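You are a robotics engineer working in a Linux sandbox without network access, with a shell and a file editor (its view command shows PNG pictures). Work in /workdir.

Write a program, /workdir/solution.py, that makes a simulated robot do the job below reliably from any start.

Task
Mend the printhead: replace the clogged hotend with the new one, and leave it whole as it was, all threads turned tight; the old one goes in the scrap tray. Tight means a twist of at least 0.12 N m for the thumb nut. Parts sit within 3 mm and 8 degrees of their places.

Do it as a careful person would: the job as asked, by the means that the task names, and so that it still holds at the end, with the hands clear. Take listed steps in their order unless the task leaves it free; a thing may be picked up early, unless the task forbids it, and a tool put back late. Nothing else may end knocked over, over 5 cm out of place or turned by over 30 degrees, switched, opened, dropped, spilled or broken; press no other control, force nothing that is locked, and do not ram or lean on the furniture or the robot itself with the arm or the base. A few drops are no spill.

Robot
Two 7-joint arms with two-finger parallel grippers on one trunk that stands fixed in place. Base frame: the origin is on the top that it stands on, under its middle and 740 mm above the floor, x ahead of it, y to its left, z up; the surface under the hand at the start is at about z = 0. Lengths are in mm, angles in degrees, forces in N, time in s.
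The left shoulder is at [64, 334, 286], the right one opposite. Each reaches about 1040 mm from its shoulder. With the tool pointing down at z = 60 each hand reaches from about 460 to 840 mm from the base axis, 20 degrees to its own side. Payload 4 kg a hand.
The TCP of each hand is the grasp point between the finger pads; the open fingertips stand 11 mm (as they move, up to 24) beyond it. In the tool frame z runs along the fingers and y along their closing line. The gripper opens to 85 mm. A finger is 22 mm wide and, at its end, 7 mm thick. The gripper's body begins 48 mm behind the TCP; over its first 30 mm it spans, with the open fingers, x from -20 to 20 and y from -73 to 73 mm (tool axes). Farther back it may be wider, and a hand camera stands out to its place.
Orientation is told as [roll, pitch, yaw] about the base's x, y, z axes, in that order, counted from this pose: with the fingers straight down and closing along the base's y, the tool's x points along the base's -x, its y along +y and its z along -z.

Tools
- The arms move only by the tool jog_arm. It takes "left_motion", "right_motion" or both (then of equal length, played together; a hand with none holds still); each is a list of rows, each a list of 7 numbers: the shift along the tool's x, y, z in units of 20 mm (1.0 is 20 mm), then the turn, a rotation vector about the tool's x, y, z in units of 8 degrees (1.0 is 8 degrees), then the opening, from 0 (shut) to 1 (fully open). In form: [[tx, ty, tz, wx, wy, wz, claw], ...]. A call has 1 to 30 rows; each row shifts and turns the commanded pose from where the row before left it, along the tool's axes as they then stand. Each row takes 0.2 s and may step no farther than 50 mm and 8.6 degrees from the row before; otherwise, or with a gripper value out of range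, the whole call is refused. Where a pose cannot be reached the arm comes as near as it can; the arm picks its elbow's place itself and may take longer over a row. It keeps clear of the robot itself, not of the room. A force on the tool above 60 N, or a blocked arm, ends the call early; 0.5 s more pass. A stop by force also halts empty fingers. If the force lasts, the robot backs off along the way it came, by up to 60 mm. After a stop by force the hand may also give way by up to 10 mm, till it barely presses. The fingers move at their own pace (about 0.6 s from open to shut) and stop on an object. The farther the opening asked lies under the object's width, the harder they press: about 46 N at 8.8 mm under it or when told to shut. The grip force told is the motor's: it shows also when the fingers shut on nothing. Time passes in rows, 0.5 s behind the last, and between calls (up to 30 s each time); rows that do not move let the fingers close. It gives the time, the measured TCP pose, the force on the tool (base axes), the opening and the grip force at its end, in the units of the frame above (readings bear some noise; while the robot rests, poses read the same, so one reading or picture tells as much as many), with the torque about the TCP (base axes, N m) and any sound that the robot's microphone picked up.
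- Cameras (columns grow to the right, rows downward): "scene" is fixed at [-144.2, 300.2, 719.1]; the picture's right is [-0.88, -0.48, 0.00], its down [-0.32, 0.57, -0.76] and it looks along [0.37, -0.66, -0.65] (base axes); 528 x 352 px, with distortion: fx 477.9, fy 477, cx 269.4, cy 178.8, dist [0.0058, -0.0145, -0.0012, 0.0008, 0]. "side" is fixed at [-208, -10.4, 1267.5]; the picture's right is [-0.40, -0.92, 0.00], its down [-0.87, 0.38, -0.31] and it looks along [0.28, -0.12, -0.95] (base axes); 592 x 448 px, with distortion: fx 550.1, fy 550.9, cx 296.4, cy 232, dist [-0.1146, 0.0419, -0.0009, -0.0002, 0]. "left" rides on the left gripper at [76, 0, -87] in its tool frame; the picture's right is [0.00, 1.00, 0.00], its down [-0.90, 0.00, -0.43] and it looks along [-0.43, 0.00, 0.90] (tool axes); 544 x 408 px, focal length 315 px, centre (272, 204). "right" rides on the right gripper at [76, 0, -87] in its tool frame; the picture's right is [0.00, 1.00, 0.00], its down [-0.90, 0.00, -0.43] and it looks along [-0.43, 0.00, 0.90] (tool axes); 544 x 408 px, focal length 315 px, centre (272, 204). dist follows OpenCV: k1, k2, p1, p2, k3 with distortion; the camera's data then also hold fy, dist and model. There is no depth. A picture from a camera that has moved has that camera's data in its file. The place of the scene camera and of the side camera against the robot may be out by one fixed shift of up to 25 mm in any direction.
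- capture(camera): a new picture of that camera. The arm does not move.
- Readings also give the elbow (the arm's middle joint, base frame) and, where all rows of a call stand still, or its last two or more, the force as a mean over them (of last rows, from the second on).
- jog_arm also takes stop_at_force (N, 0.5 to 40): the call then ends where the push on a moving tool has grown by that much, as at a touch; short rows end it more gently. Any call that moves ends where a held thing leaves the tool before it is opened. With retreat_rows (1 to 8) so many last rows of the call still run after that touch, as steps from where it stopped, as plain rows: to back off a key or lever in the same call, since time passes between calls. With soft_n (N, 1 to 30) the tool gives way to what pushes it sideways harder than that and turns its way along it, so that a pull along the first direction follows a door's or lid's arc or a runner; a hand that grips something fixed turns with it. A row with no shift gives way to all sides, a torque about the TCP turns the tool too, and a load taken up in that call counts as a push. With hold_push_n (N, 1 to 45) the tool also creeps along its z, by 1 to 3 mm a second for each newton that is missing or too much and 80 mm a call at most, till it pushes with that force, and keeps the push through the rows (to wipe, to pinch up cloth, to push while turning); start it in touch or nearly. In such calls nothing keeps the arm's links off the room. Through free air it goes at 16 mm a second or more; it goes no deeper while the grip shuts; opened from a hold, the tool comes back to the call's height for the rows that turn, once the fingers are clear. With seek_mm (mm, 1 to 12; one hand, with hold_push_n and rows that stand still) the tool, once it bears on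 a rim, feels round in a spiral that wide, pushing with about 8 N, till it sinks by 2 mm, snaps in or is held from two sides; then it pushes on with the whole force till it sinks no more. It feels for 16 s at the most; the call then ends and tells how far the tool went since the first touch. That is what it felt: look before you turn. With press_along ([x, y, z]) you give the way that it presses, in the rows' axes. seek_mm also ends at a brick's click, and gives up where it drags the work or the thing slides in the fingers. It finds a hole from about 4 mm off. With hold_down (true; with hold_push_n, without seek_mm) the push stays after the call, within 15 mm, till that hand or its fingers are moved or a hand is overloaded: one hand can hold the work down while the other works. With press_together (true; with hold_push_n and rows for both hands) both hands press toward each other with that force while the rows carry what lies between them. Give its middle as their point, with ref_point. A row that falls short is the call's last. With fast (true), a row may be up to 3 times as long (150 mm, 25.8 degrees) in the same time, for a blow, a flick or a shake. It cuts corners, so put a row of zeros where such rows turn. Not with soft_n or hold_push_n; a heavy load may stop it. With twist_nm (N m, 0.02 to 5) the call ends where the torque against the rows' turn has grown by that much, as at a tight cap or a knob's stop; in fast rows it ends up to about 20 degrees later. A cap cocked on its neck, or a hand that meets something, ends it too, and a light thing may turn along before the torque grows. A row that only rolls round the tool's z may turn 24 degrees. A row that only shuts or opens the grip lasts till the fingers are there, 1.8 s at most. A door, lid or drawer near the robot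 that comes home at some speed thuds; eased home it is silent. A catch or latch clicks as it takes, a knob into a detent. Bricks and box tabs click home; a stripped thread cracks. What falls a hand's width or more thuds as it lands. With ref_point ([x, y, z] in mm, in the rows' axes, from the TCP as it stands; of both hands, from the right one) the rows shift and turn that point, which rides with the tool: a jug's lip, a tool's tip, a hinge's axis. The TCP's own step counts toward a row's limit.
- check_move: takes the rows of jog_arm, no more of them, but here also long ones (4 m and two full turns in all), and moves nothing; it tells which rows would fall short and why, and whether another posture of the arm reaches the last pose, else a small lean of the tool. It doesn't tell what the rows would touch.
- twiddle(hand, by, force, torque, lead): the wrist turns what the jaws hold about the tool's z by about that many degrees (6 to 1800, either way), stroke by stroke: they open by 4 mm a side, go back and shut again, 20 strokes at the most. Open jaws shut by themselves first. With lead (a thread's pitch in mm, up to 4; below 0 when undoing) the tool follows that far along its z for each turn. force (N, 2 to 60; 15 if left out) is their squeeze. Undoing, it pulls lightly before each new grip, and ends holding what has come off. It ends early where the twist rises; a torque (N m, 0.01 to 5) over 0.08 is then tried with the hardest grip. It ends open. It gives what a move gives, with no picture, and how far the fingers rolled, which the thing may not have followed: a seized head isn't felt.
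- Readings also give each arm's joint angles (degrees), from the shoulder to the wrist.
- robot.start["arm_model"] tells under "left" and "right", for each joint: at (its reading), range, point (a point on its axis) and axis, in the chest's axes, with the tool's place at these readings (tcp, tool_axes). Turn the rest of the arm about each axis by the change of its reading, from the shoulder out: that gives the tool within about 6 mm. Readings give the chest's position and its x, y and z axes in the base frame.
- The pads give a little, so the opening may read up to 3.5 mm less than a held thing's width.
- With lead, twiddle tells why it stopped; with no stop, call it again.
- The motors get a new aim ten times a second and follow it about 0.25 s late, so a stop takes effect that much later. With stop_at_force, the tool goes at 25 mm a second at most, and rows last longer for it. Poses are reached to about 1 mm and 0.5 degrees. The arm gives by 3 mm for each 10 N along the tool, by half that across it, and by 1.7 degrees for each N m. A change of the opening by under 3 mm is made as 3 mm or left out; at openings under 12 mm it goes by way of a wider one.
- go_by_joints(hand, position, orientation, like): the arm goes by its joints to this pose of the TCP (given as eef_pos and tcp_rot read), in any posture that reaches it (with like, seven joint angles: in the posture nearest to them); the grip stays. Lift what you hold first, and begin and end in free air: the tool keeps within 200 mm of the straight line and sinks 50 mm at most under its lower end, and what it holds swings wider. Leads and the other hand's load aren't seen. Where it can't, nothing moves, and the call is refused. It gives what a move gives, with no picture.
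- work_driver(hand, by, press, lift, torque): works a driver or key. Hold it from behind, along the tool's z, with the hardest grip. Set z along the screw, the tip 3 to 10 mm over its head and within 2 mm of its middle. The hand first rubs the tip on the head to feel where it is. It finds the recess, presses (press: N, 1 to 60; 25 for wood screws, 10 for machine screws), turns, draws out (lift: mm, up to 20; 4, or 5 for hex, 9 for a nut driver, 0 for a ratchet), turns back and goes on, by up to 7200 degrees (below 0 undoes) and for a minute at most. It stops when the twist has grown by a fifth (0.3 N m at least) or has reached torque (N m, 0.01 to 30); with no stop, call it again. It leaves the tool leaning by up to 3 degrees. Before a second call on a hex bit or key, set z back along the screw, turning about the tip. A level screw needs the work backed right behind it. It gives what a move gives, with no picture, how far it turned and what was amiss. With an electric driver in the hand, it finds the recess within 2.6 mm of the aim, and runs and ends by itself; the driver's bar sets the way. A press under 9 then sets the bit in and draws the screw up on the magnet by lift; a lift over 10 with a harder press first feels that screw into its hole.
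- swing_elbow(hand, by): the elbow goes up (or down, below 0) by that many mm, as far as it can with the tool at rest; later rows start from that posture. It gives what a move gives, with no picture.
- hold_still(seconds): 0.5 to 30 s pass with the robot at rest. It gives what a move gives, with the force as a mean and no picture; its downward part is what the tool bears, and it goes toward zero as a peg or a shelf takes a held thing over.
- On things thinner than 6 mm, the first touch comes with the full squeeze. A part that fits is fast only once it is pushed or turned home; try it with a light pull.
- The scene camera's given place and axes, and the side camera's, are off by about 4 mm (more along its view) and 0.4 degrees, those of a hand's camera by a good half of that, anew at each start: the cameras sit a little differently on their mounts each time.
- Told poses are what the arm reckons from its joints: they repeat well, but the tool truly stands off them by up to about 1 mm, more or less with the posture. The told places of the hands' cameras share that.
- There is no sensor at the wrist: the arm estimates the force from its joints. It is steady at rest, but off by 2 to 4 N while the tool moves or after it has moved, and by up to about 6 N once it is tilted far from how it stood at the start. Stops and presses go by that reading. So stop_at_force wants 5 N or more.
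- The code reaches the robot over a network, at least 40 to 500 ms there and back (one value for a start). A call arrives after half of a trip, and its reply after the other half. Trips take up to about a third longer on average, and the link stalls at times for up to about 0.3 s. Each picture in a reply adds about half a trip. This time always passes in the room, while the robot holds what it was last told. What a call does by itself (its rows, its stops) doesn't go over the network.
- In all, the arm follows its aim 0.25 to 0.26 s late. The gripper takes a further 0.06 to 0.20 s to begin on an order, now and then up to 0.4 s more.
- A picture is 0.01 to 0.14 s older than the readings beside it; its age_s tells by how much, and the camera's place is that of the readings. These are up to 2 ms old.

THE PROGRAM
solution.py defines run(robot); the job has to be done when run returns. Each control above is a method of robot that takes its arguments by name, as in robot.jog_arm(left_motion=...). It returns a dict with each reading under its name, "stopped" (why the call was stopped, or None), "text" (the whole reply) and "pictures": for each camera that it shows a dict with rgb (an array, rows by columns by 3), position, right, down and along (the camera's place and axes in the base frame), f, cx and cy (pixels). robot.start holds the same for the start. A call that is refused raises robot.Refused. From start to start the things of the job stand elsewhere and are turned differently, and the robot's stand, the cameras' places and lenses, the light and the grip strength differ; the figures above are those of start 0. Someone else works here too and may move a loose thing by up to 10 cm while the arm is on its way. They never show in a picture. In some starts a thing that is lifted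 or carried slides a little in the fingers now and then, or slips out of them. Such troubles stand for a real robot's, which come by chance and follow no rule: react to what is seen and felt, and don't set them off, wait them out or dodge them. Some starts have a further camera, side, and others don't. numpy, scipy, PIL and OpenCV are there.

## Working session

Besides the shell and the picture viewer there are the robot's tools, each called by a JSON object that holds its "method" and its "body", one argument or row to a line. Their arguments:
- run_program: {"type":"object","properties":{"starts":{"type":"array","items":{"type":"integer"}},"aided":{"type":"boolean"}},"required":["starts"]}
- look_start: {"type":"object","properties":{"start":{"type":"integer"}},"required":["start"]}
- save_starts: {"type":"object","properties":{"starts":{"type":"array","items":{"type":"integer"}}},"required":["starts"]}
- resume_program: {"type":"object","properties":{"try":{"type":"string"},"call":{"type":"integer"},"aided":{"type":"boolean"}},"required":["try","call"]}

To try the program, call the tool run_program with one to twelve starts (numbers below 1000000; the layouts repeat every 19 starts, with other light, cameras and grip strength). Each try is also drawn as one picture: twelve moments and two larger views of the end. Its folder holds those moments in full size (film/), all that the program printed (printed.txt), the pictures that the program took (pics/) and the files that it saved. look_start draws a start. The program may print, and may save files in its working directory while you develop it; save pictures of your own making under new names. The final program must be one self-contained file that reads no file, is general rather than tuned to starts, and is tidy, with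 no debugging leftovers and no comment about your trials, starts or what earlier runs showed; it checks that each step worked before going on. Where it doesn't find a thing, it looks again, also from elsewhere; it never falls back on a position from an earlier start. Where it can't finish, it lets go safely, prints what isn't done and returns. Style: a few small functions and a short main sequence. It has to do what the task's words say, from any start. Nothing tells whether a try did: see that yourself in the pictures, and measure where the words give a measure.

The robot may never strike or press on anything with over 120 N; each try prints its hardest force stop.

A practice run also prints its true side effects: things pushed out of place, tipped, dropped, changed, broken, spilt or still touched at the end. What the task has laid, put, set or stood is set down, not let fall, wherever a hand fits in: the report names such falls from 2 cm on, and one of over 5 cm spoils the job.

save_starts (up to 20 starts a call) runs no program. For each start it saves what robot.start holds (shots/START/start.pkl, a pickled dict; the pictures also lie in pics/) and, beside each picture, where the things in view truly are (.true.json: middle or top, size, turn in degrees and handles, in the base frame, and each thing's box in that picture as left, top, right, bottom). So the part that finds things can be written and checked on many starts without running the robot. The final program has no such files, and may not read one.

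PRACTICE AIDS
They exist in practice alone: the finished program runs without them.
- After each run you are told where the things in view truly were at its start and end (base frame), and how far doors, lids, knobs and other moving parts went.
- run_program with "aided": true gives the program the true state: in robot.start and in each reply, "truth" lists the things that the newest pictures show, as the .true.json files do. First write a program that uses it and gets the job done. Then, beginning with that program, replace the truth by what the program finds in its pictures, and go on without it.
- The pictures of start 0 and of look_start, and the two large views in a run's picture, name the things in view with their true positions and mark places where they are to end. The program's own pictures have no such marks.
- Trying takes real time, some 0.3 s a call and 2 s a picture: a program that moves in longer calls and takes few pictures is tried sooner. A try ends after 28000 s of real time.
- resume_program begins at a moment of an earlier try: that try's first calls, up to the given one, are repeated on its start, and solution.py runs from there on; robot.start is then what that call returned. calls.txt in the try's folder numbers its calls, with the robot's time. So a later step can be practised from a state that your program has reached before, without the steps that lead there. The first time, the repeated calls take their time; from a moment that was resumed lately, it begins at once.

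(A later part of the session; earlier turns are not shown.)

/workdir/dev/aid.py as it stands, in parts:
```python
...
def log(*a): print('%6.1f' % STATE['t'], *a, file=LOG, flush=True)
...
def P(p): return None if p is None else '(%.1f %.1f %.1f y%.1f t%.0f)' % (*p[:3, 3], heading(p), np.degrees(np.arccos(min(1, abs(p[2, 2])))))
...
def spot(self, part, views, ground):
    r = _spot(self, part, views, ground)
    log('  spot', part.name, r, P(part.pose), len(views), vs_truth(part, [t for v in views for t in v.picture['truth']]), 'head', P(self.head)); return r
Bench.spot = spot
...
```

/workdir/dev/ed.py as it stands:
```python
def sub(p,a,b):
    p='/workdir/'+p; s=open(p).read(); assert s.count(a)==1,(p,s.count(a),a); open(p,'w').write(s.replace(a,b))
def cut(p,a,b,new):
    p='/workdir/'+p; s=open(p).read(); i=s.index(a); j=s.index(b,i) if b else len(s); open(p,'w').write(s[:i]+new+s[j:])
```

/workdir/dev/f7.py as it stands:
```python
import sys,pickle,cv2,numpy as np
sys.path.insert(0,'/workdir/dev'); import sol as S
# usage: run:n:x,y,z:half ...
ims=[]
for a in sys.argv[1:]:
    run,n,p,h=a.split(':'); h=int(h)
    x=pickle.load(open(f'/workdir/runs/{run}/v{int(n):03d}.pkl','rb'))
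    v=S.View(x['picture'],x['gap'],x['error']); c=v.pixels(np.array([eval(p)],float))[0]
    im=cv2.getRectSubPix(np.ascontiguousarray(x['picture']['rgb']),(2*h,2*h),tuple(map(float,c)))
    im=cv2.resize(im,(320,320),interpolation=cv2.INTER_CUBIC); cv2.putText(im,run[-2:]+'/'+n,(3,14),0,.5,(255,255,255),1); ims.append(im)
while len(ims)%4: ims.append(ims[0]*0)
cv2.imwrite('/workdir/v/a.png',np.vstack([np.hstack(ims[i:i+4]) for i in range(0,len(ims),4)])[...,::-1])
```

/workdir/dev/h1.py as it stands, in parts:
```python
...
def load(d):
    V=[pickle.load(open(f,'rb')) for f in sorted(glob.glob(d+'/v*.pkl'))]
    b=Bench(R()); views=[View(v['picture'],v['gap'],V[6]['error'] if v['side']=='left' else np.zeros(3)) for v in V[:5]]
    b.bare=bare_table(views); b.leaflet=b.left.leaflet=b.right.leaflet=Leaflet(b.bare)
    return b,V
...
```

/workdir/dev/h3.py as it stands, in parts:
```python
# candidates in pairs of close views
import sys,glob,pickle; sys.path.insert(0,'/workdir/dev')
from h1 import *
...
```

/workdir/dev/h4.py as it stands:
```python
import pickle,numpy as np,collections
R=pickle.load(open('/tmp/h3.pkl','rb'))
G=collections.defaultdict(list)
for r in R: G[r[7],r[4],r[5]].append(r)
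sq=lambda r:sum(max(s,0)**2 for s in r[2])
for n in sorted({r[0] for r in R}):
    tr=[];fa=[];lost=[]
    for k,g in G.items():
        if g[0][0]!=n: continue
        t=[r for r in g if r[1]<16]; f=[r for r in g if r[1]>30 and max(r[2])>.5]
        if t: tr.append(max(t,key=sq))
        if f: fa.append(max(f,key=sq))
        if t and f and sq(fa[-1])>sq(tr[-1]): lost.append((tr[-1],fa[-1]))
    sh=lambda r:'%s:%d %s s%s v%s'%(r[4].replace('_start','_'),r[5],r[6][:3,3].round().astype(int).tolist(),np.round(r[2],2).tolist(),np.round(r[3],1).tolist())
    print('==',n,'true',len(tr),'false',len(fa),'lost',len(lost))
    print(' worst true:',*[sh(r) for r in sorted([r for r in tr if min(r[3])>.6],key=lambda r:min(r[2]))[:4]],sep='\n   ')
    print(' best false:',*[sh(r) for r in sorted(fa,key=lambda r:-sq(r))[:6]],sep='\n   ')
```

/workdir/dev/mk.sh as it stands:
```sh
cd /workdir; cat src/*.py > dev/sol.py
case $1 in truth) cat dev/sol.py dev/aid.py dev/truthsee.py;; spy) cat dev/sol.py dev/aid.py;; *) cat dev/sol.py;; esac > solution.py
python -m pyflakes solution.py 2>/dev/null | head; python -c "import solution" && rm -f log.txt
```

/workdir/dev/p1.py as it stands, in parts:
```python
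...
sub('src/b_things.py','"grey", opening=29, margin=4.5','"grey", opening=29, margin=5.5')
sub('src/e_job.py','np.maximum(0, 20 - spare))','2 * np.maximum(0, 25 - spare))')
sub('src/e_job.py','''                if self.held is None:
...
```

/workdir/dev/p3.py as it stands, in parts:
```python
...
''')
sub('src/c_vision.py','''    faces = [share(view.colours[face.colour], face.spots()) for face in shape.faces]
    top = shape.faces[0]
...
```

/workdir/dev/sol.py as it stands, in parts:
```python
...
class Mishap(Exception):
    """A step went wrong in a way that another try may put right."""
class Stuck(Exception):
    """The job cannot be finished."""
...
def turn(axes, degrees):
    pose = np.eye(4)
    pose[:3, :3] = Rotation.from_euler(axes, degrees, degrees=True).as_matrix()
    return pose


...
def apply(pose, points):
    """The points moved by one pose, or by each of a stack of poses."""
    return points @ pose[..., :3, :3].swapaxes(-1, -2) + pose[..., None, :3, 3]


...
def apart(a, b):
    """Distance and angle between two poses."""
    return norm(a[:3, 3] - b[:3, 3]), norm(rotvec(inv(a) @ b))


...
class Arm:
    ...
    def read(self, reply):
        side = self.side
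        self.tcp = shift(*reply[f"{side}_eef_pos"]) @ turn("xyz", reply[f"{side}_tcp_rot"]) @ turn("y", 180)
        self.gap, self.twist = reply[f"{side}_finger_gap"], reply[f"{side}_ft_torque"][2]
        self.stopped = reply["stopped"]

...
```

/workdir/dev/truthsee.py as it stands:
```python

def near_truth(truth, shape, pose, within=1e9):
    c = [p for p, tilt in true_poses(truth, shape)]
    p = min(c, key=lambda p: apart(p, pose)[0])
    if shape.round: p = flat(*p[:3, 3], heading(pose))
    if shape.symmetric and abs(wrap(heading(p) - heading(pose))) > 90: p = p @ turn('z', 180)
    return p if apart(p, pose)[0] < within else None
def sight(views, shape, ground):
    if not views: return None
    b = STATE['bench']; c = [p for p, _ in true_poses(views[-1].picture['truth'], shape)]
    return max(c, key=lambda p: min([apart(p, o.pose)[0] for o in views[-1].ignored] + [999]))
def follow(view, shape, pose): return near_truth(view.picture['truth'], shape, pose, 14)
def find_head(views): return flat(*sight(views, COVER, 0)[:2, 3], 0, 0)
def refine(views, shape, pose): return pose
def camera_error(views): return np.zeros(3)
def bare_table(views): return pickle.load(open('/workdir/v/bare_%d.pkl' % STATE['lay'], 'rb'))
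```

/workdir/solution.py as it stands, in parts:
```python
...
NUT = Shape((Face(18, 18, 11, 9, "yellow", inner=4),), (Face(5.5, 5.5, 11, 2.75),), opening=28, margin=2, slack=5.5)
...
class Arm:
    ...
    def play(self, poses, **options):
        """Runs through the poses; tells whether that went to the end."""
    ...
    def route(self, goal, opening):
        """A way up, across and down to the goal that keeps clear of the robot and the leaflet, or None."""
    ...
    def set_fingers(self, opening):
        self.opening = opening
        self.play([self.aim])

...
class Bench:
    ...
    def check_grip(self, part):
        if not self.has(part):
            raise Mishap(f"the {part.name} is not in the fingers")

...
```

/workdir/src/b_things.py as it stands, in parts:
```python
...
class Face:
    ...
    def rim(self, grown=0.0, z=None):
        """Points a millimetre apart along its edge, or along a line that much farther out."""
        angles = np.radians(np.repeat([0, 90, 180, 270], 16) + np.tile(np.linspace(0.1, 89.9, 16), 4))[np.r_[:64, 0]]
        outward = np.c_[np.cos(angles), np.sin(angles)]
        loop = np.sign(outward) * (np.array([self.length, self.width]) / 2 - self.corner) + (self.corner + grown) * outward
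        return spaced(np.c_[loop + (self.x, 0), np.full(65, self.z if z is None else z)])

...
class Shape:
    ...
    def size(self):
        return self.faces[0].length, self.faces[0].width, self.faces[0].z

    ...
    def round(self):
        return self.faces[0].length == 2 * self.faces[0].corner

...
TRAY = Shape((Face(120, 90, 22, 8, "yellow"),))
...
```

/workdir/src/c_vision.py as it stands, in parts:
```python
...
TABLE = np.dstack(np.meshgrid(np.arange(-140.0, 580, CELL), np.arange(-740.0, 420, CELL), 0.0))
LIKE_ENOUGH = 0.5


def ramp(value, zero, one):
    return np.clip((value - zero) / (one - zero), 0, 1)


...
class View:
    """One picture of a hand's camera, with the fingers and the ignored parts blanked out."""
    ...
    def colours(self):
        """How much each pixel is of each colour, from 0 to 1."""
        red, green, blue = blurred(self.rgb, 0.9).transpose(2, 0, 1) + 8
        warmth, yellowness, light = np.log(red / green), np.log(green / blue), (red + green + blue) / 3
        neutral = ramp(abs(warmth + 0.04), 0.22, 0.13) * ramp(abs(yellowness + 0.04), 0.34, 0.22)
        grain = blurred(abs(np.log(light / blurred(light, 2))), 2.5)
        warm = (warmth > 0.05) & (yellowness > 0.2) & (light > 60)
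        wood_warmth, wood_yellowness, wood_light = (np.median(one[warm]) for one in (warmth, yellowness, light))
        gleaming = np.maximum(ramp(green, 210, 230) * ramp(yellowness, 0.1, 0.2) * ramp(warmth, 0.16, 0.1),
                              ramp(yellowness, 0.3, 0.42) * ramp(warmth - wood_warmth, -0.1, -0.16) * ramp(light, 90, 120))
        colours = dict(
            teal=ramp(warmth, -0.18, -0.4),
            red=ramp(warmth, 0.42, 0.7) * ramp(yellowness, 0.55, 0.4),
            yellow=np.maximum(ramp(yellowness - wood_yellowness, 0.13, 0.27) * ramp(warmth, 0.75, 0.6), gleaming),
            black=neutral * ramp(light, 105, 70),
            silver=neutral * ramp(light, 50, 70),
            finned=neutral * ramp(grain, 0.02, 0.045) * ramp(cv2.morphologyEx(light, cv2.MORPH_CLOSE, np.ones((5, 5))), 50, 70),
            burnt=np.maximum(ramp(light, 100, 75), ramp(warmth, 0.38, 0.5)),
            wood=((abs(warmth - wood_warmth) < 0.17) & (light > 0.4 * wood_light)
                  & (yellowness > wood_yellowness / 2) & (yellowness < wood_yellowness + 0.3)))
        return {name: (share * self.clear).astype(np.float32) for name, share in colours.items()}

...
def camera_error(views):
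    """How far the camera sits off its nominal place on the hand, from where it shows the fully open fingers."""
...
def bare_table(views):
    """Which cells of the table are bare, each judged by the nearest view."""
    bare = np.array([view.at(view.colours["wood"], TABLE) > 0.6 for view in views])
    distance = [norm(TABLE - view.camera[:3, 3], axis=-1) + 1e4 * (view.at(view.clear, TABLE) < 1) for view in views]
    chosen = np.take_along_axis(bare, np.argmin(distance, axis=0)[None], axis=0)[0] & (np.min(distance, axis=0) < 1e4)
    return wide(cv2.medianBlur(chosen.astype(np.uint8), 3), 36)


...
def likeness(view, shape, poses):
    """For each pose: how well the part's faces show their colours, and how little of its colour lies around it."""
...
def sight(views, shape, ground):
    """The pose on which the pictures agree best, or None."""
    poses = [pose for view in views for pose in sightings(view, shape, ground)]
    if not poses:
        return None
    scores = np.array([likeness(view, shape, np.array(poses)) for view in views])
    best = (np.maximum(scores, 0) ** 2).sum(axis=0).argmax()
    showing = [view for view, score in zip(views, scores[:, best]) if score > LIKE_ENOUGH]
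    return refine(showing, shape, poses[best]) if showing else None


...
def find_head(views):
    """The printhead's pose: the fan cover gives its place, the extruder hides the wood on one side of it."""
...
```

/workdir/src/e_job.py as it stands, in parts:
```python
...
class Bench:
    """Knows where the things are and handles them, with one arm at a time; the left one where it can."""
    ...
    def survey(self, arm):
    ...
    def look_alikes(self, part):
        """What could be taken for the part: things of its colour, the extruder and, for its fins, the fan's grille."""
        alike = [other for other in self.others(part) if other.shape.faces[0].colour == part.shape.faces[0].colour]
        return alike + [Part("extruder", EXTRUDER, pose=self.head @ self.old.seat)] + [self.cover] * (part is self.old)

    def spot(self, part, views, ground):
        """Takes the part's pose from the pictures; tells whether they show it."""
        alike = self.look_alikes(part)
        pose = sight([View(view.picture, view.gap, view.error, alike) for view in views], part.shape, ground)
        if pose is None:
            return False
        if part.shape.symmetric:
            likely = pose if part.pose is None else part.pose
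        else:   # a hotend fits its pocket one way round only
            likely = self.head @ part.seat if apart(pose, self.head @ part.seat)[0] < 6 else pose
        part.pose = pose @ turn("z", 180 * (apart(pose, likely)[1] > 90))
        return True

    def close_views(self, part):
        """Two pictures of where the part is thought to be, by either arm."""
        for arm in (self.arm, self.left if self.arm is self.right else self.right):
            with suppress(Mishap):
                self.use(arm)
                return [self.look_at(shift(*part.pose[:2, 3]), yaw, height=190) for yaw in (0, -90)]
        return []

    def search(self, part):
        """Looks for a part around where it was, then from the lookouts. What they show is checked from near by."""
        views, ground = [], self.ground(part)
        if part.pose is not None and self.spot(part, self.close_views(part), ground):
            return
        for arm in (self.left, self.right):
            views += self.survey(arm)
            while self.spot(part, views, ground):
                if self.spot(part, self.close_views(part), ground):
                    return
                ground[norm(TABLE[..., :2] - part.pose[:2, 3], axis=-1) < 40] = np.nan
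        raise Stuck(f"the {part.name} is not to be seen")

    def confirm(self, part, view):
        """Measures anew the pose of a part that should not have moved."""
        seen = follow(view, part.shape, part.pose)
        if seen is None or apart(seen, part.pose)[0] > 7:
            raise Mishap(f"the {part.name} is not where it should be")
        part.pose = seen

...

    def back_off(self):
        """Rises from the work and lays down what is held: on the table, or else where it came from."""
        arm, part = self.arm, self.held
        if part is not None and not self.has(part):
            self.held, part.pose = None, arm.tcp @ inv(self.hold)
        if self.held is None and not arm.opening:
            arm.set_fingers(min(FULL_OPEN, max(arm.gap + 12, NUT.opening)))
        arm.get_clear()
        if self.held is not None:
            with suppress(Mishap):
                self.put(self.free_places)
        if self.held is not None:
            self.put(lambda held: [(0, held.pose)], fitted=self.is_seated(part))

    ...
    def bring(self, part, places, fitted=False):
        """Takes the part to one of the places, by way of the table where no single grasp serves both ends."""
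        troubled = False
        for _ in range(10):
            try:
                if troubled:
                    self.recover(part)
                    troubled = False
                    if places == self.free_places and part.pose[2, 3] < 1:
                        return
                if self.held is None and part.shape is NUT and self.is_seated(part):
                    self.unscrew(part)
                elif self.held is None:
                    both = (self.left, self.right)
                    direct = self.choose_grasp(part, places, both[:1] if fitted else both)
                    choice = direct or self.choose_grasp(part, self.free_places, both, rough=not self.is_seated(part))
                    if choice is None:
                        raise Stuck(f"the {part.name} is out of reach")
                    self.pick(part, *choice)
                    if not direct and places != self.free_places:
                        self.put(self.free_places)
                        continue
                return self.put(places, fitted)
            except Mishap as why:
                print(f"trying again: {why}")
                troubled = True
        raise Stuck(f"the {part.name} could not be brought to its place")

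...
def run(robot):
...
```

View /workdir/v/a.png

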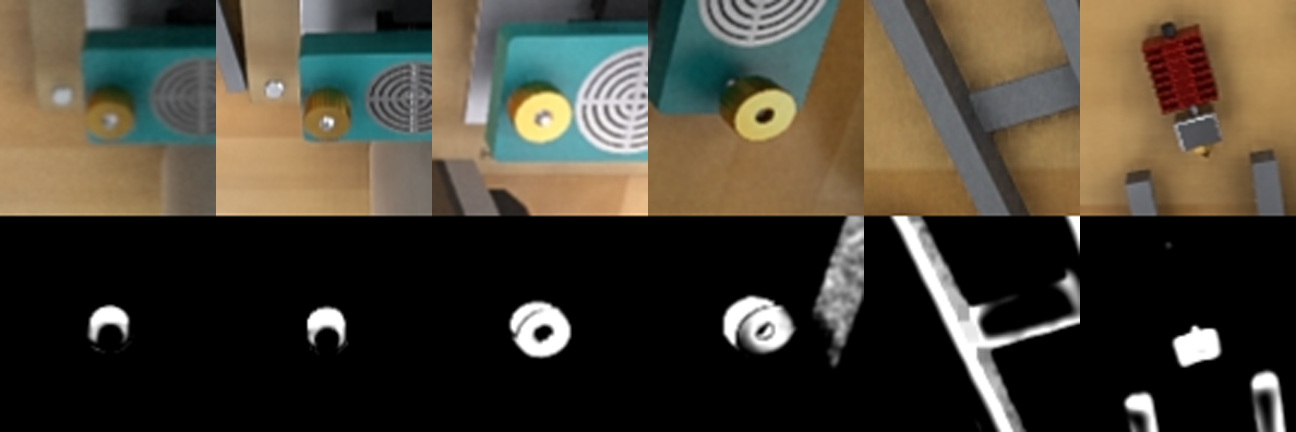

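```bash
cd /workdir && cat > /tmp/e.py <<'EOF'
import sys; sys.path.insert(0,'/workdir/dev')
from ed import *
sub('src/c_vision.py', '''        gleaming = np.maximum(ramp(green, 210, 230) * ramp(yellowness, 0.1, 0.2) * ramp(warmth, 0.16, 0.1),
                              ramp(yellowness, 0.3, 0.42) * ramp(warmth - wood_warmth, -0.1, -0.16) * ramp(light, 90, 120))
''', '''        golden = ramp(yellowness - wood_yellowness, 0.13, 0.27) * ramp(warmth, 0.75, 0.6)
        pale = ramp(light / wood_light, 1.15, 1.3) * ramp(yellowness, 0.3, 0.42) * ramp(warmth - wood_warmth, -0.1, -0.16)
        gleaming = ramp(green, 210, 230) * ramp(yellowness, 0.1, 0.2) * ramp(warmth, 0.16, 0.1)
''')
sub('src/c_vision.py', 'yellow=np.maximum(ramp(yellowness - wood_yellowness, 0.13, 0.27) * ramp(warmth, 0.75, 0.6), gleaming),', 'yellow=np.max([golden, pale, gleaming], axis=0),')
sub('src/c_vision.py', 'LIKE_ENOUGH = 0.5\n', 'LIKE_ENOUGH, SURE = 0.5, 0.7   # likeness to a part: worth a closer look, and beyond doubt\n')
sub('src/c_vision.py', 'best = (np.maximum(scores, 0) ** 2).sum(axis=0).argmax()', 'best = np.maximum(scores, 0).sum(axis=0).argmax()')
cut('src/e_job.py', '    def spot(', '    def close_views(', '''    def spot(self, part, views, ground):
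        """Takes the part's pose from the pictures; tells its mean likeness in them, 0 if they do not show it."""
        views = [View(view.picture, view.gap, view.error, self.look_alikes(part)) for view in views]
        pose = sight(views, part.shape, ground)
        if pose is None:
            return 0.0
        if part.shape.symmetric:
            likely = pose if part.pose is None else part.pose
        else:   # a hotend fits its pocket one way round only
            likely = self.head @ part.seat if apart(pose, self.head @ part.seat)[0] < 6 else pose
        part.pose = pose @ turn("z", 180 * (apart(pose, likely)[1] > 90))
        return np.mean([max(0.01, likeness(view, part.shape, pose)) for view in views])

''')
cut('src/e_job.py', '    def search(', '    def confirm(', '''    def search(self, part):
        """Looks for a part from near by: where it was, then wherever the lookouts show something like it."""
        views, ground, found = [], self.ground(part), [(0.0, part.pose)]
        for arm in (None, self.left, None, None, self.right, None, None):
            views += self.survey(arm) if arm else []
            if self.spot(part, views, ground) or (not views and part.pose is not None):
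                place, close = part.pose[:2, 3], self.close_views(part)
                found.append((self.spot(part, close, ground), part.pose))
                if found[-1][0] > SURE:
                    return
                views += close
                ground[norm(TABLE[..., :2] - place, axis=-1) < 30] = np.nan
        best, part.pose = max(found, key=lambda entry: entry[0])
        if not best:
            raise Stuck(f"the {part.name} is not to be seen")

''')
sub('src/e_job.py', '''                    if places == self.free_places and part.pose[2, 3] < 1:
                        return
''', '''                    if places == self.free_places and part.pose[2, 3] < 1:
                        return
                    if places == self.tray_places and attempt > 2 and self.lies_in_tray(part):
                        return
''')
sub('src/e_job.py', '''        troubled = False
        for _ in range(10):''', '''        troubled = False
        for attempt in range(10):''')
sub('src/e_job.py', 'raise Stuck(f"the {part.name} is out of reach")', 'raise Mishap(f"the {part.name} is out of reach")')
sub('src/e_job.py', '''    def back_off(self):''', '''    def lies_in_tray(self, part):
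        corners = apply(inv(self.tray.pose) @ part.pose, np.vstack([face.rim() for face in part.shape.faces]))
        return np.all(2 * abs(corners[:, :2]) < TRAY.size[:2])

    def back_off(self):''')
sub('dev/aid.py', "log('  spot', part.name, r,", "log('  spot', part.name, round(float(r), 2),")
EOF
python /tmp/e.py; sh dev/mk.sh; cat > dev/h5.py <<'EOF'
# the survey on all saved runs
import sys,glob,pickle; sys.path.insert(0,'/workdir/dev')
from h1 import *
from multiprocessing import Pool
def one(d):
    V=[pickle.load(open(f,'rb')) for f in sorted(glob.glob(d+'/v*.pkl'))[:8]]
    raw=[View(v['picture'],v['gap'],np.zeros(3)) for v in V[:5]]
    er,el=camera_error(raw[:2]),camera_error(raw[2:])
    views=[View(v.picture,v.gap,er if i<2 else el) for i,v in enumerate(raw)]
    b=Bench(R()); head=find_head(views); b.head=V[7]['head']; b.bare=bare_table(views)
    for p in (*b.nuts,b.cover,b.clamp,b.old): p.pose=b.head@p.seat
    out=[apart(head,b.head)]
    for p in (b.tray,b.new):
        if not b.spot(p,views,b.ground(p)): out.append((999,999)); continue
        e=apart(p.pose,V[7]['poses'][p.name]); out.append((e[0],min(e[1],180-e[1]) if p is b.tray else e[1]))
    return d.split('/')[-1],np.array(out)
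if __name__=='__main__':
    D={d.split('start')[1]:d for d in sorted(glob.glob('/workdir/runs/01[2-6]_*')+glob.glob('/workdir/runs/02*')) if len(glob.glob(d+'/v*.pkl'))>8}
    with Pool() as p: Rr=p.map(one,list(D.values()),1)
    print(len(Rr)); [print(n,e.ravel()) for n,e in Rr if e.max()>3.5]
EOF
OMP_NUM_THREADS=1 python dev/h5.py;  OMP_NUM_THREADS=1 python dev/h3.py; sed -i 's/max(s,0)\*\*2/max(s,0)/' dev/h4.py; python dev/h4.py | grep "=="
```

```text
40
014_start53 [2. 0. 2. 0. 4. 1.]
015_start57 [1. 0. 4. 0. 0. 0.]
== clogged hotend true 6 false 12 lost 1
== fan cover true 51 false 22 lost 0
== hotend clamp true 9 false 8 lost 1
== new hotend true 25 false 0 lost 0
== thumb nut true 143 false 52 lost 5
```

```bash
cd /workdir && sed -i "s/^    print(' worst true:'.*/    [print('   ',sh(a),'|',sh(b)) for a,b in lost]/; /best false/d" dev/h4.py && python dev/h4.py
```

```text
== clogged hotend true 6 false 12 lost 1
    021_105:20 [248, -255, 4] s[0.0, 0.88] v[0.0, 1.0] | 021_105:20 [10, -179, 0] s[0.55, 0.54] v[1.0, 1.0]
== fan cover true 51 false 22 lost 0
== hotend clamp true 9 false 8 lost 1
    021_112:17 [300, -65, 0] s[0.01, 0.85] v[0.0, 0.6] | 021_112:17 [191, -301, 36] s[0.36, 0.54] v[0.4, 0.5]
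== new hotend true 25 false 0 lost 0
== thumb nut true 143 false 52 lost 5
    018_91:16 [186, -175, 11] s[0.35, 0.0] v[0.2, 0.0] | 018_91:16 [71, 37, 0] s[0.72, 0.0] v[0.4, 0.0]
    018_91:26 [119, -16, 67] s[0.42, 0.18] v[0.3, 0.1] | 018_91:26 [71, 37, 0] s[0.77, 0.0] v[0.5, 0.0]
    019_58:19 [225, 132, 11] s[0.69, 0.0] v[0.4, 0.0] | 019_58:19 [-41, 231, 0] s[0.69, 0.0] v[1.0, 0.9]
    019_91:13 [119, -16, 67] s[0.37, 0.25] v[0.2, 0.2] | 019_91:13 [71, 37, 0] s[0.7, 0.0] v[0.4, 0.0]
    019_91:25 [119, -17, 67] s[0.48, 0.16] v[0.3, 0.1] | 019_91:25 [71, 37, 0] s[0.76, 0.0] v[0.5, 0.0]
```

```bash
cd /workdir && cat > dev/droptest.py <<'EOF'
import random
_set_down = Bench.set_down
def set_down(self, place, fitted=False, under=()):
    rng = STATE.setdefault('rng', random.Random(int(1000 * self.head[0, 3]) + 7))
    arm, part = self.arm, self.held
    if STATE.get('calm', 0) <= 0 and rng.random() < (0.25 if part.shape is NUT else 0.55):
        STATE['calm'] = 2
        poses = arm.steps(arm.route(place @ self.hold, arm.opening), 10)
        arm.play(poses[:rng.randrange(len(poses)) + 1]); arm.play([arm.aim])
        arm.set_fingers(part.shape.opening); arm.set_fingers(0)
        log('DROP', part.name, P(arm.tcp)); print('DROP', part.name, arm.tcp[:3, 3].round())
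        self.check_grip(part)
    STATE['calm'] = STATE.get('calm', 0) - 1
    return _set_down(self, place, fitted, under)
Bench.set_down = set_down
_steps = steps
def steps(bench):
    for name, do in _steps(bench):
        if name.startswith('run down'): return
        yield name, do
EOF
sh dev/mk.sh truth; python dev/fake.py 4 2>&1 | tail -4 | cut -c1-200; sh dev/mk.sh spy; cat dev/droptest.py >> solution.py; python -c "import solution"; rm -f log.txt
```

```text
trying again: the left thumb nut lay on its side
trying again: the left thumb nut lay on its side
Stopped: the left thumb nut could not be brought to its place. Not done: put on the left thumb nut; put on the right thumb nut; run down the left thumb nut; tighten the right thumb nut; tighten the le
sim 2612.899999999997 cpu 32.366032123565674
```

{"method": "run_program", "body": {
  "starts": [109,120,121,122,123,124,125,126,127,129],
  "aided": true
}}

```text
start 109: the program ran to its end; ended at 1365 s after 1079 calls; force stops 0; side effects: none; picture: runs/022_start109/film.png
truly, at the start (base frame, mm): new hotend middle [31.0, -541.0, 7.0], turned -134.0 degrees; fan cover middle [170.0, -300.0, 61.0], turned -90.0 degrees; thumb nut middle [170.0, -266.0, 72.0], turned -90.0 degrees; thumb nut middle [170.0, -334.0, 72.0], turned -90.0 degrees; clogged hotend middle [158.0, -300.0, 43.0], turned -90.0 degrees; scrap top [298.0, -440.0, 4.0], turned 113.0 degrees; leaflet middle [482.0, -350.0, 133.0], turned -89.0 degrees; tape measure middle [520.0, 0.0, 33.0], turned 82.0 degrees; scrap tray middle [298.0, -440.0, 11.0], turned 113.0 degrees; parts rest middle [259.0, -156.0, 6.0], turned -76.0 degrees
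truly, at the end (base frame, mm): 
DROP left thumb nut [ 196. -271.  125.]
trying again: the left thumb nut is not in the fingers
trying again: the left arm was stopped (stopped in row 6 (left hand): the held thing left the tool; the commanded pose is now the measured one)
DROP hotend clamp [200. -78. 126.]
trying again: the hotend clamp is not in the fingers
trying again: no place suits this hold on the new hotend
DROP hotend clamp [ 197. -146.  123.]
trying again: the hotend clamp is not in the fingers
trying again: the hotend clamp is not in the fingers
DROP fan cover [ 142. -213.  125.]
trying again: the fan cover is not in the fingers
trying again: the fingers met something beside the left thumb nut
trying again: the fingers met something beside the left thumb nut
trying again: the fingers met something beside the left thumb nut
trying again: the fingers met something beside the left thumb nut
trying again: the fingers met something beside the left thumb nut
trying again: the fingers met something beside the left thumb nut
trying again: the fingers met something beside the left thumb nut
trying again: the fingers met something beside the left thumb nut
trying again: the fingers met something beside the left thumb nut
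trying again: the fingers met something beside the left thumb nut
Stopped: the left thumb nut could not be brought to its place. Not done: put on the left thumb nut; put on the right thumb nut.

start 120: the program ran to its end; ended at 809 s after 591 calls; force stops 0; side effects: none; picture: runs/022_start120/film.png
truly, at the start (base frame, mm): new hotend middle [105.0, -215.0, 7.0], turned -136.0 degrees; fan cover middle [170.0, -100.0, 61.0], turned -90.0 degrees; thumb nut middle [170.0, -66.0, 72.0], turned -90.0 degrees; thumb nut middle [170.0, -134.0, 72.0], turned -90.0 degrees; clogged hotend middle [158.0, -100.0, 43.0], turned -90.0 degrees; scrap top [219.0, -249.0, 4.0], turned -115.0 degrees; leaflet middle [450.0, -194.0, 133.0], turned -85.0 degrees; tape measure middle [520.0, 200.0, 33.0], turned 82.0 degrees; scrap tray middle [219.0, -249.0, 11.0], turned -115.0 degrees; parts rest middle [263.0, 103.0, 6.0], turned -107.0 degrees
truly, at the end (base frame, mm): new hotend middle [293.0, 35.0, 11.0], turned 82.0 degrees; hotend clamp middle [116.0, 86.0, 3.0], turned -90.0 degrees; fan cover middle [36.0, -142.0, 6.0], turned -90.0 degrees; thumb nut middle [172.0, 21.0, 6.0], turned 82.0 degrees; thumb nut middle [228.0, 24.0, 6.0], turned 112.0 degrees; clogged hotend middle [218.0, -249.0, 11.0], turned 65.0 degrees; scrap top [219.0, -249.0, 4.0], turned -115.0 degrees; parts rest middle [263.0, 103.0, 6.0], turned -107.0 degrees
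DROP new hotend [ 160. -118.  126.]
trying again: the new hotend is not in the fingers
trying again: the new hotend does not go down into its place
DROP new hotend [250. -31. 126.]
trying again: the new hotend is not in the fingers
trying again: the new hotend is not where it should be
trying again: the new hotend is not where it should be
trying again: the new hotend is not where it should be
trying again: the new hotend is not where it should be
trying again: the new hotend is not where it should be
trying again: the new hotend is not where it should be
trying again: the new hotend is not where it should be
Stopped: the new hotend could not be brought to its place. Not done: put on the new hotend; put on the hotend clamp; put on the fan cover; put on the left thumb nut; put on the right thumb nut.

start 121: the program ran to its end; ended at 1122 s after 675 calls; force stops 0; side effects: none; picture: runs/022_start121/film.png
truly, at the start (base frame, mm): new hotend middle [66.0, -590.0, 7.0], turned 110.0 degrees; hotend clamp middle [170.0, -300.0, 52.0], turned -90.0 degrees; fan cover middle [170.0, -300.0, 61.0], turned -90.0 degrees; thumb nut middle [170.0, -266.0, 72.0], turned -90.0 degrees; thumb nut middle [170.0, -334.0, 72.0], turned -90.0 degrees; clogged hotend middle [158.0, -300.0, 43.0], turned -90.0 degrees; scrap top [220.0, -494.0, 4.0], turned 82.0 degrees; leaflet middle [465.0, -355.0, 133.0], turned -75.0 degrees; tape measure middle [520.0, 0.0, 33.0], turned 82.0 degrees; scrap tray middle [220.0, -494.0, 11.0], turned 82.0 degrees
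truly, at the end (base frame, mm): new hotend middle [66.0, -590.0, 7.0], turned 110.0 degrees; hotend clamp middle [172.0, -291.0, 53.0], turned -161.0 degrees; fan cover middle [208.0, -60.0, 6.0], turned -90.0 degrees; thumb nut middle [57.0, -118.0, 6.0], turned -90.0 degrees; thumb nut middle [124.0, -109.0, 6.0], turned -30.0 degrees; clogged hotend middle [158.0, -300.0, 43.0], turned -90.0 degrees; scrap top [220.0, -494.0, 4.0], turned 82.0 degrees; black plug middle [170.0, 211.0, 6.0], turned -90.0 degrees; scrap tray middle [220.0, -494.0, 11.0], turned 82.0 degrees; black lead middle [49.0, 235.0, 3.0]
DROP left thumb nut [ 126. -117.  125.]
trying again: the left thumb nut is not in the fingers
DROP hotend clamp [ 186. -278.  126.]
trying again: the hotend clamp is not in the fingers
trying again: the fingers met something beside the hotend clamp
trying again: the fingers met something beside the hotend clamp
trying again: the fingers met something beside the hotend clamp
trying again: the fingers met something beside the hotend clamp
trying again: the fingers met something beside the hotend clamp
trying again: the fingers met something beside the hotend clamp
trying again: the fingers met something beside the hotend clamp
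trying again: the fingers met something beside the hotend clamp
trying again: the fingers met something beside the hotend clamp
Stopped: the hotend clamp could not be brought to its place. Not done: take off the hotend clamp; put the clogged hotend in the scrap tray; put on the new hotend; put on the hotend clamp; put on the fan cover; put on the left thumb nut; put on the right thumb nut.

start 122: the program ran to its end; ended at 1845 s after 1524 calls; force stops 0; side effects: none; picture: runs/022_start122/film.png
truly, at the start (base frame, mm): new hotend middle [105.0, -229.0, 7.0], turned 66.0 degrees; hotend clamp middle [170.0, -100.0, 52.0], turned -90.0 degrees; fan cover middle [170.0, -100.0, 61.0], turned -90.0 degrees; thumb nut middle [170.0, -66.0, 72.0], turned -90.0 degrees; thumb nut middle [170.0, -134.0, 72.0], turned -90.0 degrees; clogged hotend middle [158.0, -100.0, 43.0], turned -90.0 degrees; scrap top [224.0, -346.0, 4.0], turned -111.0 degrees; leaflet middle [418.0, -86.0, 133.0], turned -89.0 degrees; scrap tray middle [224.0, -346.0, 11.0], turned -111.0 degrees; tape measure middle [520.0, 200.0, 33.0], turned 82.0 degrees
truly, at the end (base frame, mm): new hotend middle [105.0, -229.0, 7.0], turned 66.0 degrees; hotend clamp middle [352.0, 314.0, 3.0], turned -90.0 degrees; fan cover middle [284.0, 215.0, 6.0], turned -90.0 degrees; thumb nut middle [232.0, -219.0, 6.0], turned 83.0 degrees; thumb nut middle [77.0, -134.0, 6.0], turned 81.0 degrees; clogged hotend middle [162.0, -96.0, 47.0], turned -82.0 degrees; scrap top [224.0, -346.0, 4.0], turned -111.0 degrees; parts rest middle [156.0, 65.0, 6.0], turned -79.0 degrees; black plug middle [170.0, 411.0, 6.0], turned -90.0 degrees
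DROP right thumb nut [  77. -134.  124.]
trying again: the right thumb nut is not in the fingers
DROP clogged hotend [ 174. -120.  126.]
trying again: the clogged hotend is not in the fingers
trying again: the clogged hotend is not where it should be
trying again: the clogged hotend is not in the fingers
trying again: the clogged hotend is not where it should be
trying again: the clogged hotend is not where it should be
trying again: the clogged hotend is not where it should be
trying again: the clogged hotend is not where it should be
trying again: the fingers met something beside the clogged hotend
trying again: the clogged hotend is not where it should be
trying again: the clogged hotend is not where it should be
Stopped: the clogged hotend could not be brought to its place. Not done: put the clogged hotend in the scrap tray; put on the new hotend; put on the hotend clamp; put on the fan cover; put on the left thumb nut; put on the right thumb nut.

start 123: the program ran to its end; ended at 870 s after 687 calls; force stops 0; side effects: none; picture: runs/022_start123/film.png
truly, at the start (base frame, mm): new hotend middle [14.0, -178.0, 7.0], turned 10.0 degrees; hotend clamp middle [170.0, -50.0, 52.0], turned -90.0 degrees; fan cover middle [170.0, -50.0, 61.0], turned -90.0 degrees; thumb nut middle [170.0, -16.0, 72.0], turned -90.0 degrees; thumb nut middle [170.0, -84.0, 72.0], turned -90.0 degrees; clogged hotend middle [158.0, -50.0, 43.0], turned -90.0 degrees; scrap top [189.0, -259.0, 4.0], turned -63.0 degrees; leaflet middle [499.0, -33.0, 133.0], turned -96.0 degrees
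truly, at the end (base frame, mm): new hotend middle [157.0, -50.0, 43.0], turned -90.0 degrees; hotend clamp middle [170.0, -49.0, 53.0], turned -90.0 degrees; fan cover middle [228.0, 53.0, 18.0], turned -89.0 degrees; thumb nut middle [256.0, -171.0, 6.0], turned 172.0 degrees; thumb nut middle [320.0, -46.0, 6.0], turned 112.0 degrees; clogged hotend middle [191.0, -261.0, 11.0], turned 71.0 degrees; scrap top [189.0, -259.0, 4.0], turned -63.0 degrees; parts rest middle [217.0, 89.0, 6.0], turned -97.0 degrees
DROP left thumb nut [184. -42. 125.]
trying again: the left thumb nut is not in the fingers
DROP fan cover [232.  11. 125.]
trying again: the fan cover is not in the fingers
DROP new hotend [  87. -125.  126.]
trying again: the new hotend is not in the fingers
trying again: the fingers met something beside the fan cover
trying again: the fingers met something beside the fan cover
trying again: the fingers met something beside the fan cover
trying again: the fingers met something beside the fan cover
trying again: the fingers met something beside the fan cover
trying again: the fingers met something beside the fan cover
trying again: the fan cover is not where it should be
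trying again: the fan cover is not where it should be
trying again: the fan cover is not where it should be
trying again: the fan cover is not where it should be
Stopped: the fan cover could not be brought to its place. Not done: put on the fan cover; put on the left thumb nut; put on the right thumb nut.

start 124: the program ran to its end; ended at 962 s after 803 calls; force stops 0; side effects: none; picture: runs/022_start124/film.png
truly, at the start (base frame, mm): new hotend middle [69.0, -165.0, 7.0], turned -95.0 degrees; fan cover middle [170.0, -100.0, 61.0], turned -90.0 degrees; thumb nut middle [170.0, -66.0, 72.0], turned -90.0 degrees; thumb nut middle [170.0, -134.0, 72.0], turned -90.0 degrees; clogged hotend middle [158.0, -100.0, 43.0], turned -90.0 degrees; scrap top [243.0, -268.0, 4.0], turned -121.0 degrees; leaflet middle [488.0, -154.0, 133.0], turned -95.0 degrees; parts rest middle [267.0, 52.0, 6.0], turned -63.0 degrees; scrap tray middle [243.0, -268.0, 11.0], turned -121.0 degrees; tape measure middle [520.0, 200.0, 33.0], turned 82.0 degrees
truly, at the end (base frame, mm): new hotend middle [158.0, -100.0, 43.0], turned -90.0 degrees; hotend clamp middle [169.0, -101.0, 53.0], turned -90.0 degrees; fan cover middle [170.0, -99.0, 61.0], turned -90.0 degrees; thumb nut middle [170.0, -66.0, 77.0], turned 95.0 degrees; thumb nut middle [170.0, -134.0, 77.0], turned 80.0 degrees; clogged hotend middle [245.0, -268.0, 11.0], turned -31.0 degrees; scrap top [243.0, -268.0, 4.0], turned -121.0 degrees; scrap tray middle [243.0, -268.0, 11.0], turned -121.0 degrees; parts rest middle [269.0, 53.0, 6.0], turned -62.0 degrees; leaflet middle [488.0, -154.0, 133.0], turned -95.0 degrees
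DROP hotend clamp [161.  13. 126.]
trying again: the hotend clamp is not in the fingers
trying again: the fingers met something beside the hotend clamp
trying again: the fingers met something beside the hotend clamp
trying again: the fingers met something beside the hotend clamp
trying again: the fingers met something beside the hotend clamp
trying again: the fingers met something beside the hotend clamp
trying again: the fingers met something beside the hotend clamp
DROP fan cover [215. -28. 125.]
trying again: the fan cover is not in the fingers
trying again: the fan cover is not where it should be
trying again: the fan cover does not go down into its place
DROP fan cover [283. 151. 123.]
trying again: the fan cover is not in the fingers
trying again: the left thumb nut is not where it should be

start 125: the program ran to its end; ended at 855 s after 687 calls; force stops 0; side effects: none; picture: runs/022_start125/film.png
truly, at the start (base frame, mm): new hotend middle [21.0, -169.0, 7.0], turned -67.0 degrees; hotend clamp middle [120.0, -50.0, 52.0], turned -90.0 degrees; fan cover middle [120.0, -50.0, 61.0], turned -90.0 degrees; thumb nut middle [120.0, -16.0, 72.0], turned -90.0 degrees; thumb nut middle [120.0, -84.0, 72.0], turned -90.0 degrees; clogged hotend middle [108.0, -50.0, 43.0], turned -90.0 degrees; scrap top [212.0, -247.0, 4.0], turned -92.0 degrees; leaflet middle [414.0, -75.0, 133.0], turned -79.0 degrees; tape measure middle [470.0, 250.0, 33.0], turned 82.0 degrees
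truly, at the end (base frame, mm): new hotend middle [108.0, -50.0, 43.0], turned -90.0 degrees; hotend clamp middle [121.0, -50.0, 53.0], turned -90.0 degrees; fan cover middle [121.0, -49.0, 61.0], turned -90.0 degrees; thumb nut middle [120.0, -16.0, 77.0], turned -61.0 degrees; thumb nut middle [120.0, -84.0, 77.0], turned 82.0 degrees; clogged hotend middle [214.0, -247.0, 11.0], turned 88.0 degrees; scrap top [212.0, -248.0, 4.0], turned -92.0 degrees; scrap tray middle [212.0, -248.0, 11.0], turned -92.0 degrees; parts rest middle [0.0, 105.0, 6.0], turned -96.0 degrees; leaflet middle [414.0, -75.0, 133.0], turned -79.0 degrees
DROP hotend clamp [315. 221. 125.]
trying again: the hotend clamp is not in the fingers
DROP hotend clamp [242.  39. 126.]
trying again: the hotend clamp is not in the fingers
trying again: the fingers met something beside the hotend clamp
trying again: the fingers met something beside the hotend clamp

start 126: the program ran to its end; ended at 1670 s after 1158 calls; force stops 0; side effects: none; picture: runs/022_start126/film.png
truly, at the start (base frame, mm): new hotend middle [141.0, -564.0, 7.0], turned 17.0 degrees; fan cover middle [170.0, -300.0, 61.0], turned -90.0 degrees; thumb nut middle [170.0, -266.0, 72.0], turned -90.0 degrees; thumb nut middle [170.0, -334.0, 72.0], turned -90.0 degrees; clogged hotend middle [158.0, -300.0, 43.0], turned -90.0 degrees; scrap top [266.0, -465.0, 4.0], turned -47.0 degrees; tape measure middle [520.0, 0.0, 33.0], turned 82.0 degrees; leaflet middle [485.0, -326.0, 133.0], turned -88.0 degrees; scrap tray middle [266.0, -465.0, 11.0], turned -47.0 degrees; parts rest middle [183.0, -183.0, 6.0], turned -80.0 degrees
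truly, at the end (base frame, mm): new hotend middle [141.0, -564.0, 7.0], turned 17.0 degrees; hotend clamp middle [249.0, -77.0, 3.0], turned -90.0 degrees; fan cover middle [148.0, -85.0, 6.0], turned -90.0 degrees; thumb nut middle [320.0, -277.0, 6.0], turned -5.0 degrees; thumb nut middle [295.0, -247.0, 6.0], turned -69.0 degrees; clogged hotend middle [199.0, -316.0, 51.0], turned -7.0 degrees; scrap top [266.0, -465.0, 4.0], turned -47.0 degrees; black plug middle [170.0, 211.0, 6.0], turned -90.0 degrees; black plug middle [170.0, 259.0, 6.0], turned -90.0 degrees; black lead middle [49.0, 235.0, 3.0]
DROP right thumb nut [ 296. -248.  125.]
trying again: the right thumb nut is not in the fingers
DROP clogged hotend [ 191. -325.  125.]
trying again: the clogged hotend is not in the fingers
trying again: the fingers met something beside the clogged hotend
trying again: the clogged hotend is not where it should be
trying again: the clogged hotend is not where it should be
trying again: the clogged hotend is not where it should be
trying again: the clogged hotend is not where it should be
Stopped: the clogged hotend is not to be seen. Not done: put the clogged hotend in the scrap tray; put on the new hotend; put on the hotend clamp; put on the fan cover; put on the left thumb nut; put on the right thumb nut.

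start 127: the program ran to its end; ended at 850 s after 538 calls; force stops 0; side effects: none; picture: runs/022_start127/film.png
truly, at the start (base frame, mm): new hotend middle [163.0, -208.0, 7.0], turned 162.0 degrees; fan cover middle [170.0, -100.0, 61.0], turned -90.0 degrees; thumb nut middle [170.0, -66.0, 72.0], turned -90.0 degrees; thumb nut middle [170.0, -134.0, 72.0], turned -90.0 degrees; clogged hotend middle [158.0, -100.0, 43.0], turned -90.0 degrees; scrap top [286.0, -298.0, 4.0], turned -98.0 degrees; leaflet middle [485.0, -207.0, 133.0], turned -97.0 degrees; tape measure middle [520.0, 200.0, 33.0], turned 82.0 degrees; scrap tray middle [286.0, -298.0, 11.0], turned -98.0 degrees; parts rest middle [251.0, 139.0, 6.0], turned -122.0 degrees
truly, at the end (base frame, mm): new hotend middle [158.0, -100.0, 43.0], turned -89.0 degrees; hotend clamp middle [170.0, -100.0, 53.0], turned 90.0 degrees; fan cover middle [171.0, -99.0, 61.0], turned -90.0 degrees; thumb nut middle [170.0, -66.0, 77.0], turned 81.0 degrees; thumb nut middle [170.0, -133.0, 72.0], turned -87.0 degrees; clogged hotend middle [287.0, -296.0, 11.0], turned 127.0 degrees; scrap top [286.0, -298.0, 4.0], turned -98.0 degrees; scrap tray middle [286.0, -298.0, 11.0], turned -98.0 degrees; parts rest middle [251.0, 139.0, 6.0], turned -122.0 degrees; leaflet middle [485.0, -207.0, 133.0], turned -97.0 degrees
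DROP fan cover [ 127. -120.  125.]
trying again: the fan cover is not in the fingers
DROP hotend clamp [150. -38. 124.]
trying again: the hotend clamp is not in the fingers
DROP right thumb nut [216. -31. 125.]
trying again: the right thumb nut is not in the fingers

start 129: the program ran to its end; ended at 834 s after 649 calls; force stops 0; side effects: none; picture: runs/022_start129/film.png
truly, at the start (base frame, mm): new hotend middle [-2.0, -231.0, 7.0], turned 163.0 degrees; hotend clamp middle [120.0, -50.0, 52.0], turned -90.0 degrees; fan cover middle [120.0, -50.0, 61.0], turned -90.0 degrees; thumb nut middle [120.0, -16.0, 72.0], turned -90.0 degrees; thumb nut middle [120.0, -84.0, 72.0], turned -90.0 degrees; clogged hotend middle [108.0, -50.0, 43.0], turned -90.0 degrees; scrap top [176.0, -289.0, 4.0], turned -79.0 degrees; leaflet middle [373.0, -25.0, 133.0], turned -98.0 degrees
truly, at the end (base frame, mm): new hotend middle [109.0, -50.0, 43.0], turned 90.0 degrees; hotend clamp middle [120.0, -51.0, 53.0], turned -90.0 degrees; fan cover middle [165.0, 30.0, 26.0], turned -82.0 degrees; thumb nut middle [138.0, 78.0, 6.0], turned -87.0 degrees; thumb nut middle [185.0, -169.0, 6.0], turned 82.0 degrees; clogged hotend middle [176.0, -288.0, 11.0], turned -79.0 degrees; scrap top [176.0, -289.0, 4.0], turned -79.0 degrees; parts rest middle [122.0, 154.0, 6.0], turned -54.0 degrees; leaflet middle [373.0, -25.0, 133.0], turned -98.0 degrees
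DROP fan cover [126. -46. 125.]
trying again: the fan cover is not in the fingers
DROP new hotend [  37. -174.  125.]
trying again: the new hotend is not in the fingers
trying again: the fan cover is not where it should be
trying again: the fan cover is not where it should be
trying again: the fan cover is not where it should be
trying again: the fan cover is not where it should be
trying again: the fan cover is not where it should be
trying again: the fan cover is not where it should be
trying again: the fan cover is not where it should be
trying again: the fan cover is not where it should be
trying again: the fan cover is not where it should be
trying again: the fan cover is not where it should be
Stopped: the fan cover could not be brought to its place. Not done: put on the fan cover; put on the left thumb nut; put on the right thumb nut.
```

```bash
cd /workdir; python - <<'EOF'
import re,pickle,subprocess
cases=[('109','left thumb nut','thumb nut'),('120','new hotend','new hotend'),('121','hotend clamp','hotend clamp'),('122','clogged hotend','clogged hotend'),('123','fan cover','fan cover'),('124','hotend clamp','hotend clamp'),('126','clogged hotend','clogged hotend'),('129','fan cover','fan cover')]
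args=[]
for r,name,tn in cases:
    L=open(f'runs/022_start{r}/log.txt').read().split('\n')
    idx=[i for i,l in enumerate(L) if '< pick !!' in l and name in l and ('met' in l or 'should be' in l)]
    i=idx[min(2,len(idx)-1)]
    pics=[int(m.group(1)) for l in L[:i] if (m:=re.search(r' pic (\d+)',l))]
    sp=[l for l in L[:i] if 'spot '+name in l][-1]
    n=pics[-1]; v=pickle.load(open(f'runs/022_start{r}/v{n:03d}.pkl','rb'))
    p=v['poses'][name][:3,3]
    ts=[t for k in (n,n-1,n-2) for t in pickle.load(open(f'runs/022_start{r}/v{k:03d}.pkl','rb'))['picture']['truth'] if t['name']==tn]
    t=min(ts,key=lambda t:sum((a-b)**2 for a,b in zip(t['centre'],p)))
    print(r,n,t['centre'],t['yaw'],'tilt',t['tilt'],t['foot_top_z'],'|',sp[8:110])
    c=','.join(str(int(x)) for x in t['centre'])
    args+=[f'022_start{r}:{n}:{c}:110']
subprocess.run(['python','dev/f7.py']+args)
EOF
```

```text
109 49 [237.0, -212.0, 6.0] -43.0 tilt 180 [0.0, 11.0] |  spot left thumb nut 0.94 (235.9 -211.6 0.0 y0.0 t0) 2 err [-1.1 -0.4  0. ] 0.0 head (169.4 -300.1 0.0
120 35 [293.0, 35.0, 11.0] 82.0 tilt 90 [0.0, 22.0] |  spot new hotend 0.74 (289.2 23.4 0.0 y-113.7 t0) 2 err [-9.9 12.   0. ] 74.3 head (170.0 -99.8 0.0 y-
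121 24 [172.0, -291.0, 53.0] -161.0 tilt 0 [50.0, 55.0] |  spot hotend clamp 0.85 (172.8 -290.5 50.0 y19.3 t0) 2 err [-1.  -0.2  0. ] 0.3 head (170.0 -299.1 0.0
122 99 [162.0, -96.0, 47.0] -82.0 tilt 3 [38.0, 55.0] |  spot clogged hotend 0.58 (118.9 22.3 0.0 y-176.3 t0) 2 err [-38.3 123.2 -38. ] -4.3 head (170.6 -100.
123 36 [229.0, 55.0, 18.0] -90.0 tilt 0 [12.0, 24.0] |  spot fan cover 0.96 (227.6 57.2 0.0 y90.4 t0) 2 err [ -2.2  -1.4 -12. ] 0.4 head (169.9 -49.7 0.0 y-0
124 28 [169.0, 19.0, 3.0] -84.0 tilt 0 [0.0, 5.0] |  spot hotend clamp 0.83 (168.3 18.6 0.0 y96.2 t0) 2 err [ 0.3 -0.7  0. ] 0.2 head (169.9 -99.7 0.0 y-0
126 69 [199.0, -316.0, 51.0] -7.0 tilt 159 [36.0, 67.0] |  spot clogged hotend 0.0 (208.2 -159.1 0.0 y6.0 t0) 11 err [144.9  10.  -36. ] -77.0 head (169.3 -299.
129 33 [165.0, 30.0, 26.0] -82.0 tilt 154 [0.0, 52.0] |  spot fan cover 0.78 (165.2 29.7 0.0 y96.7 t0) 2 err [0.3 0.2 0. ] -1.3 head (120.1 -48.8 -0.0 y0.1 t0
```

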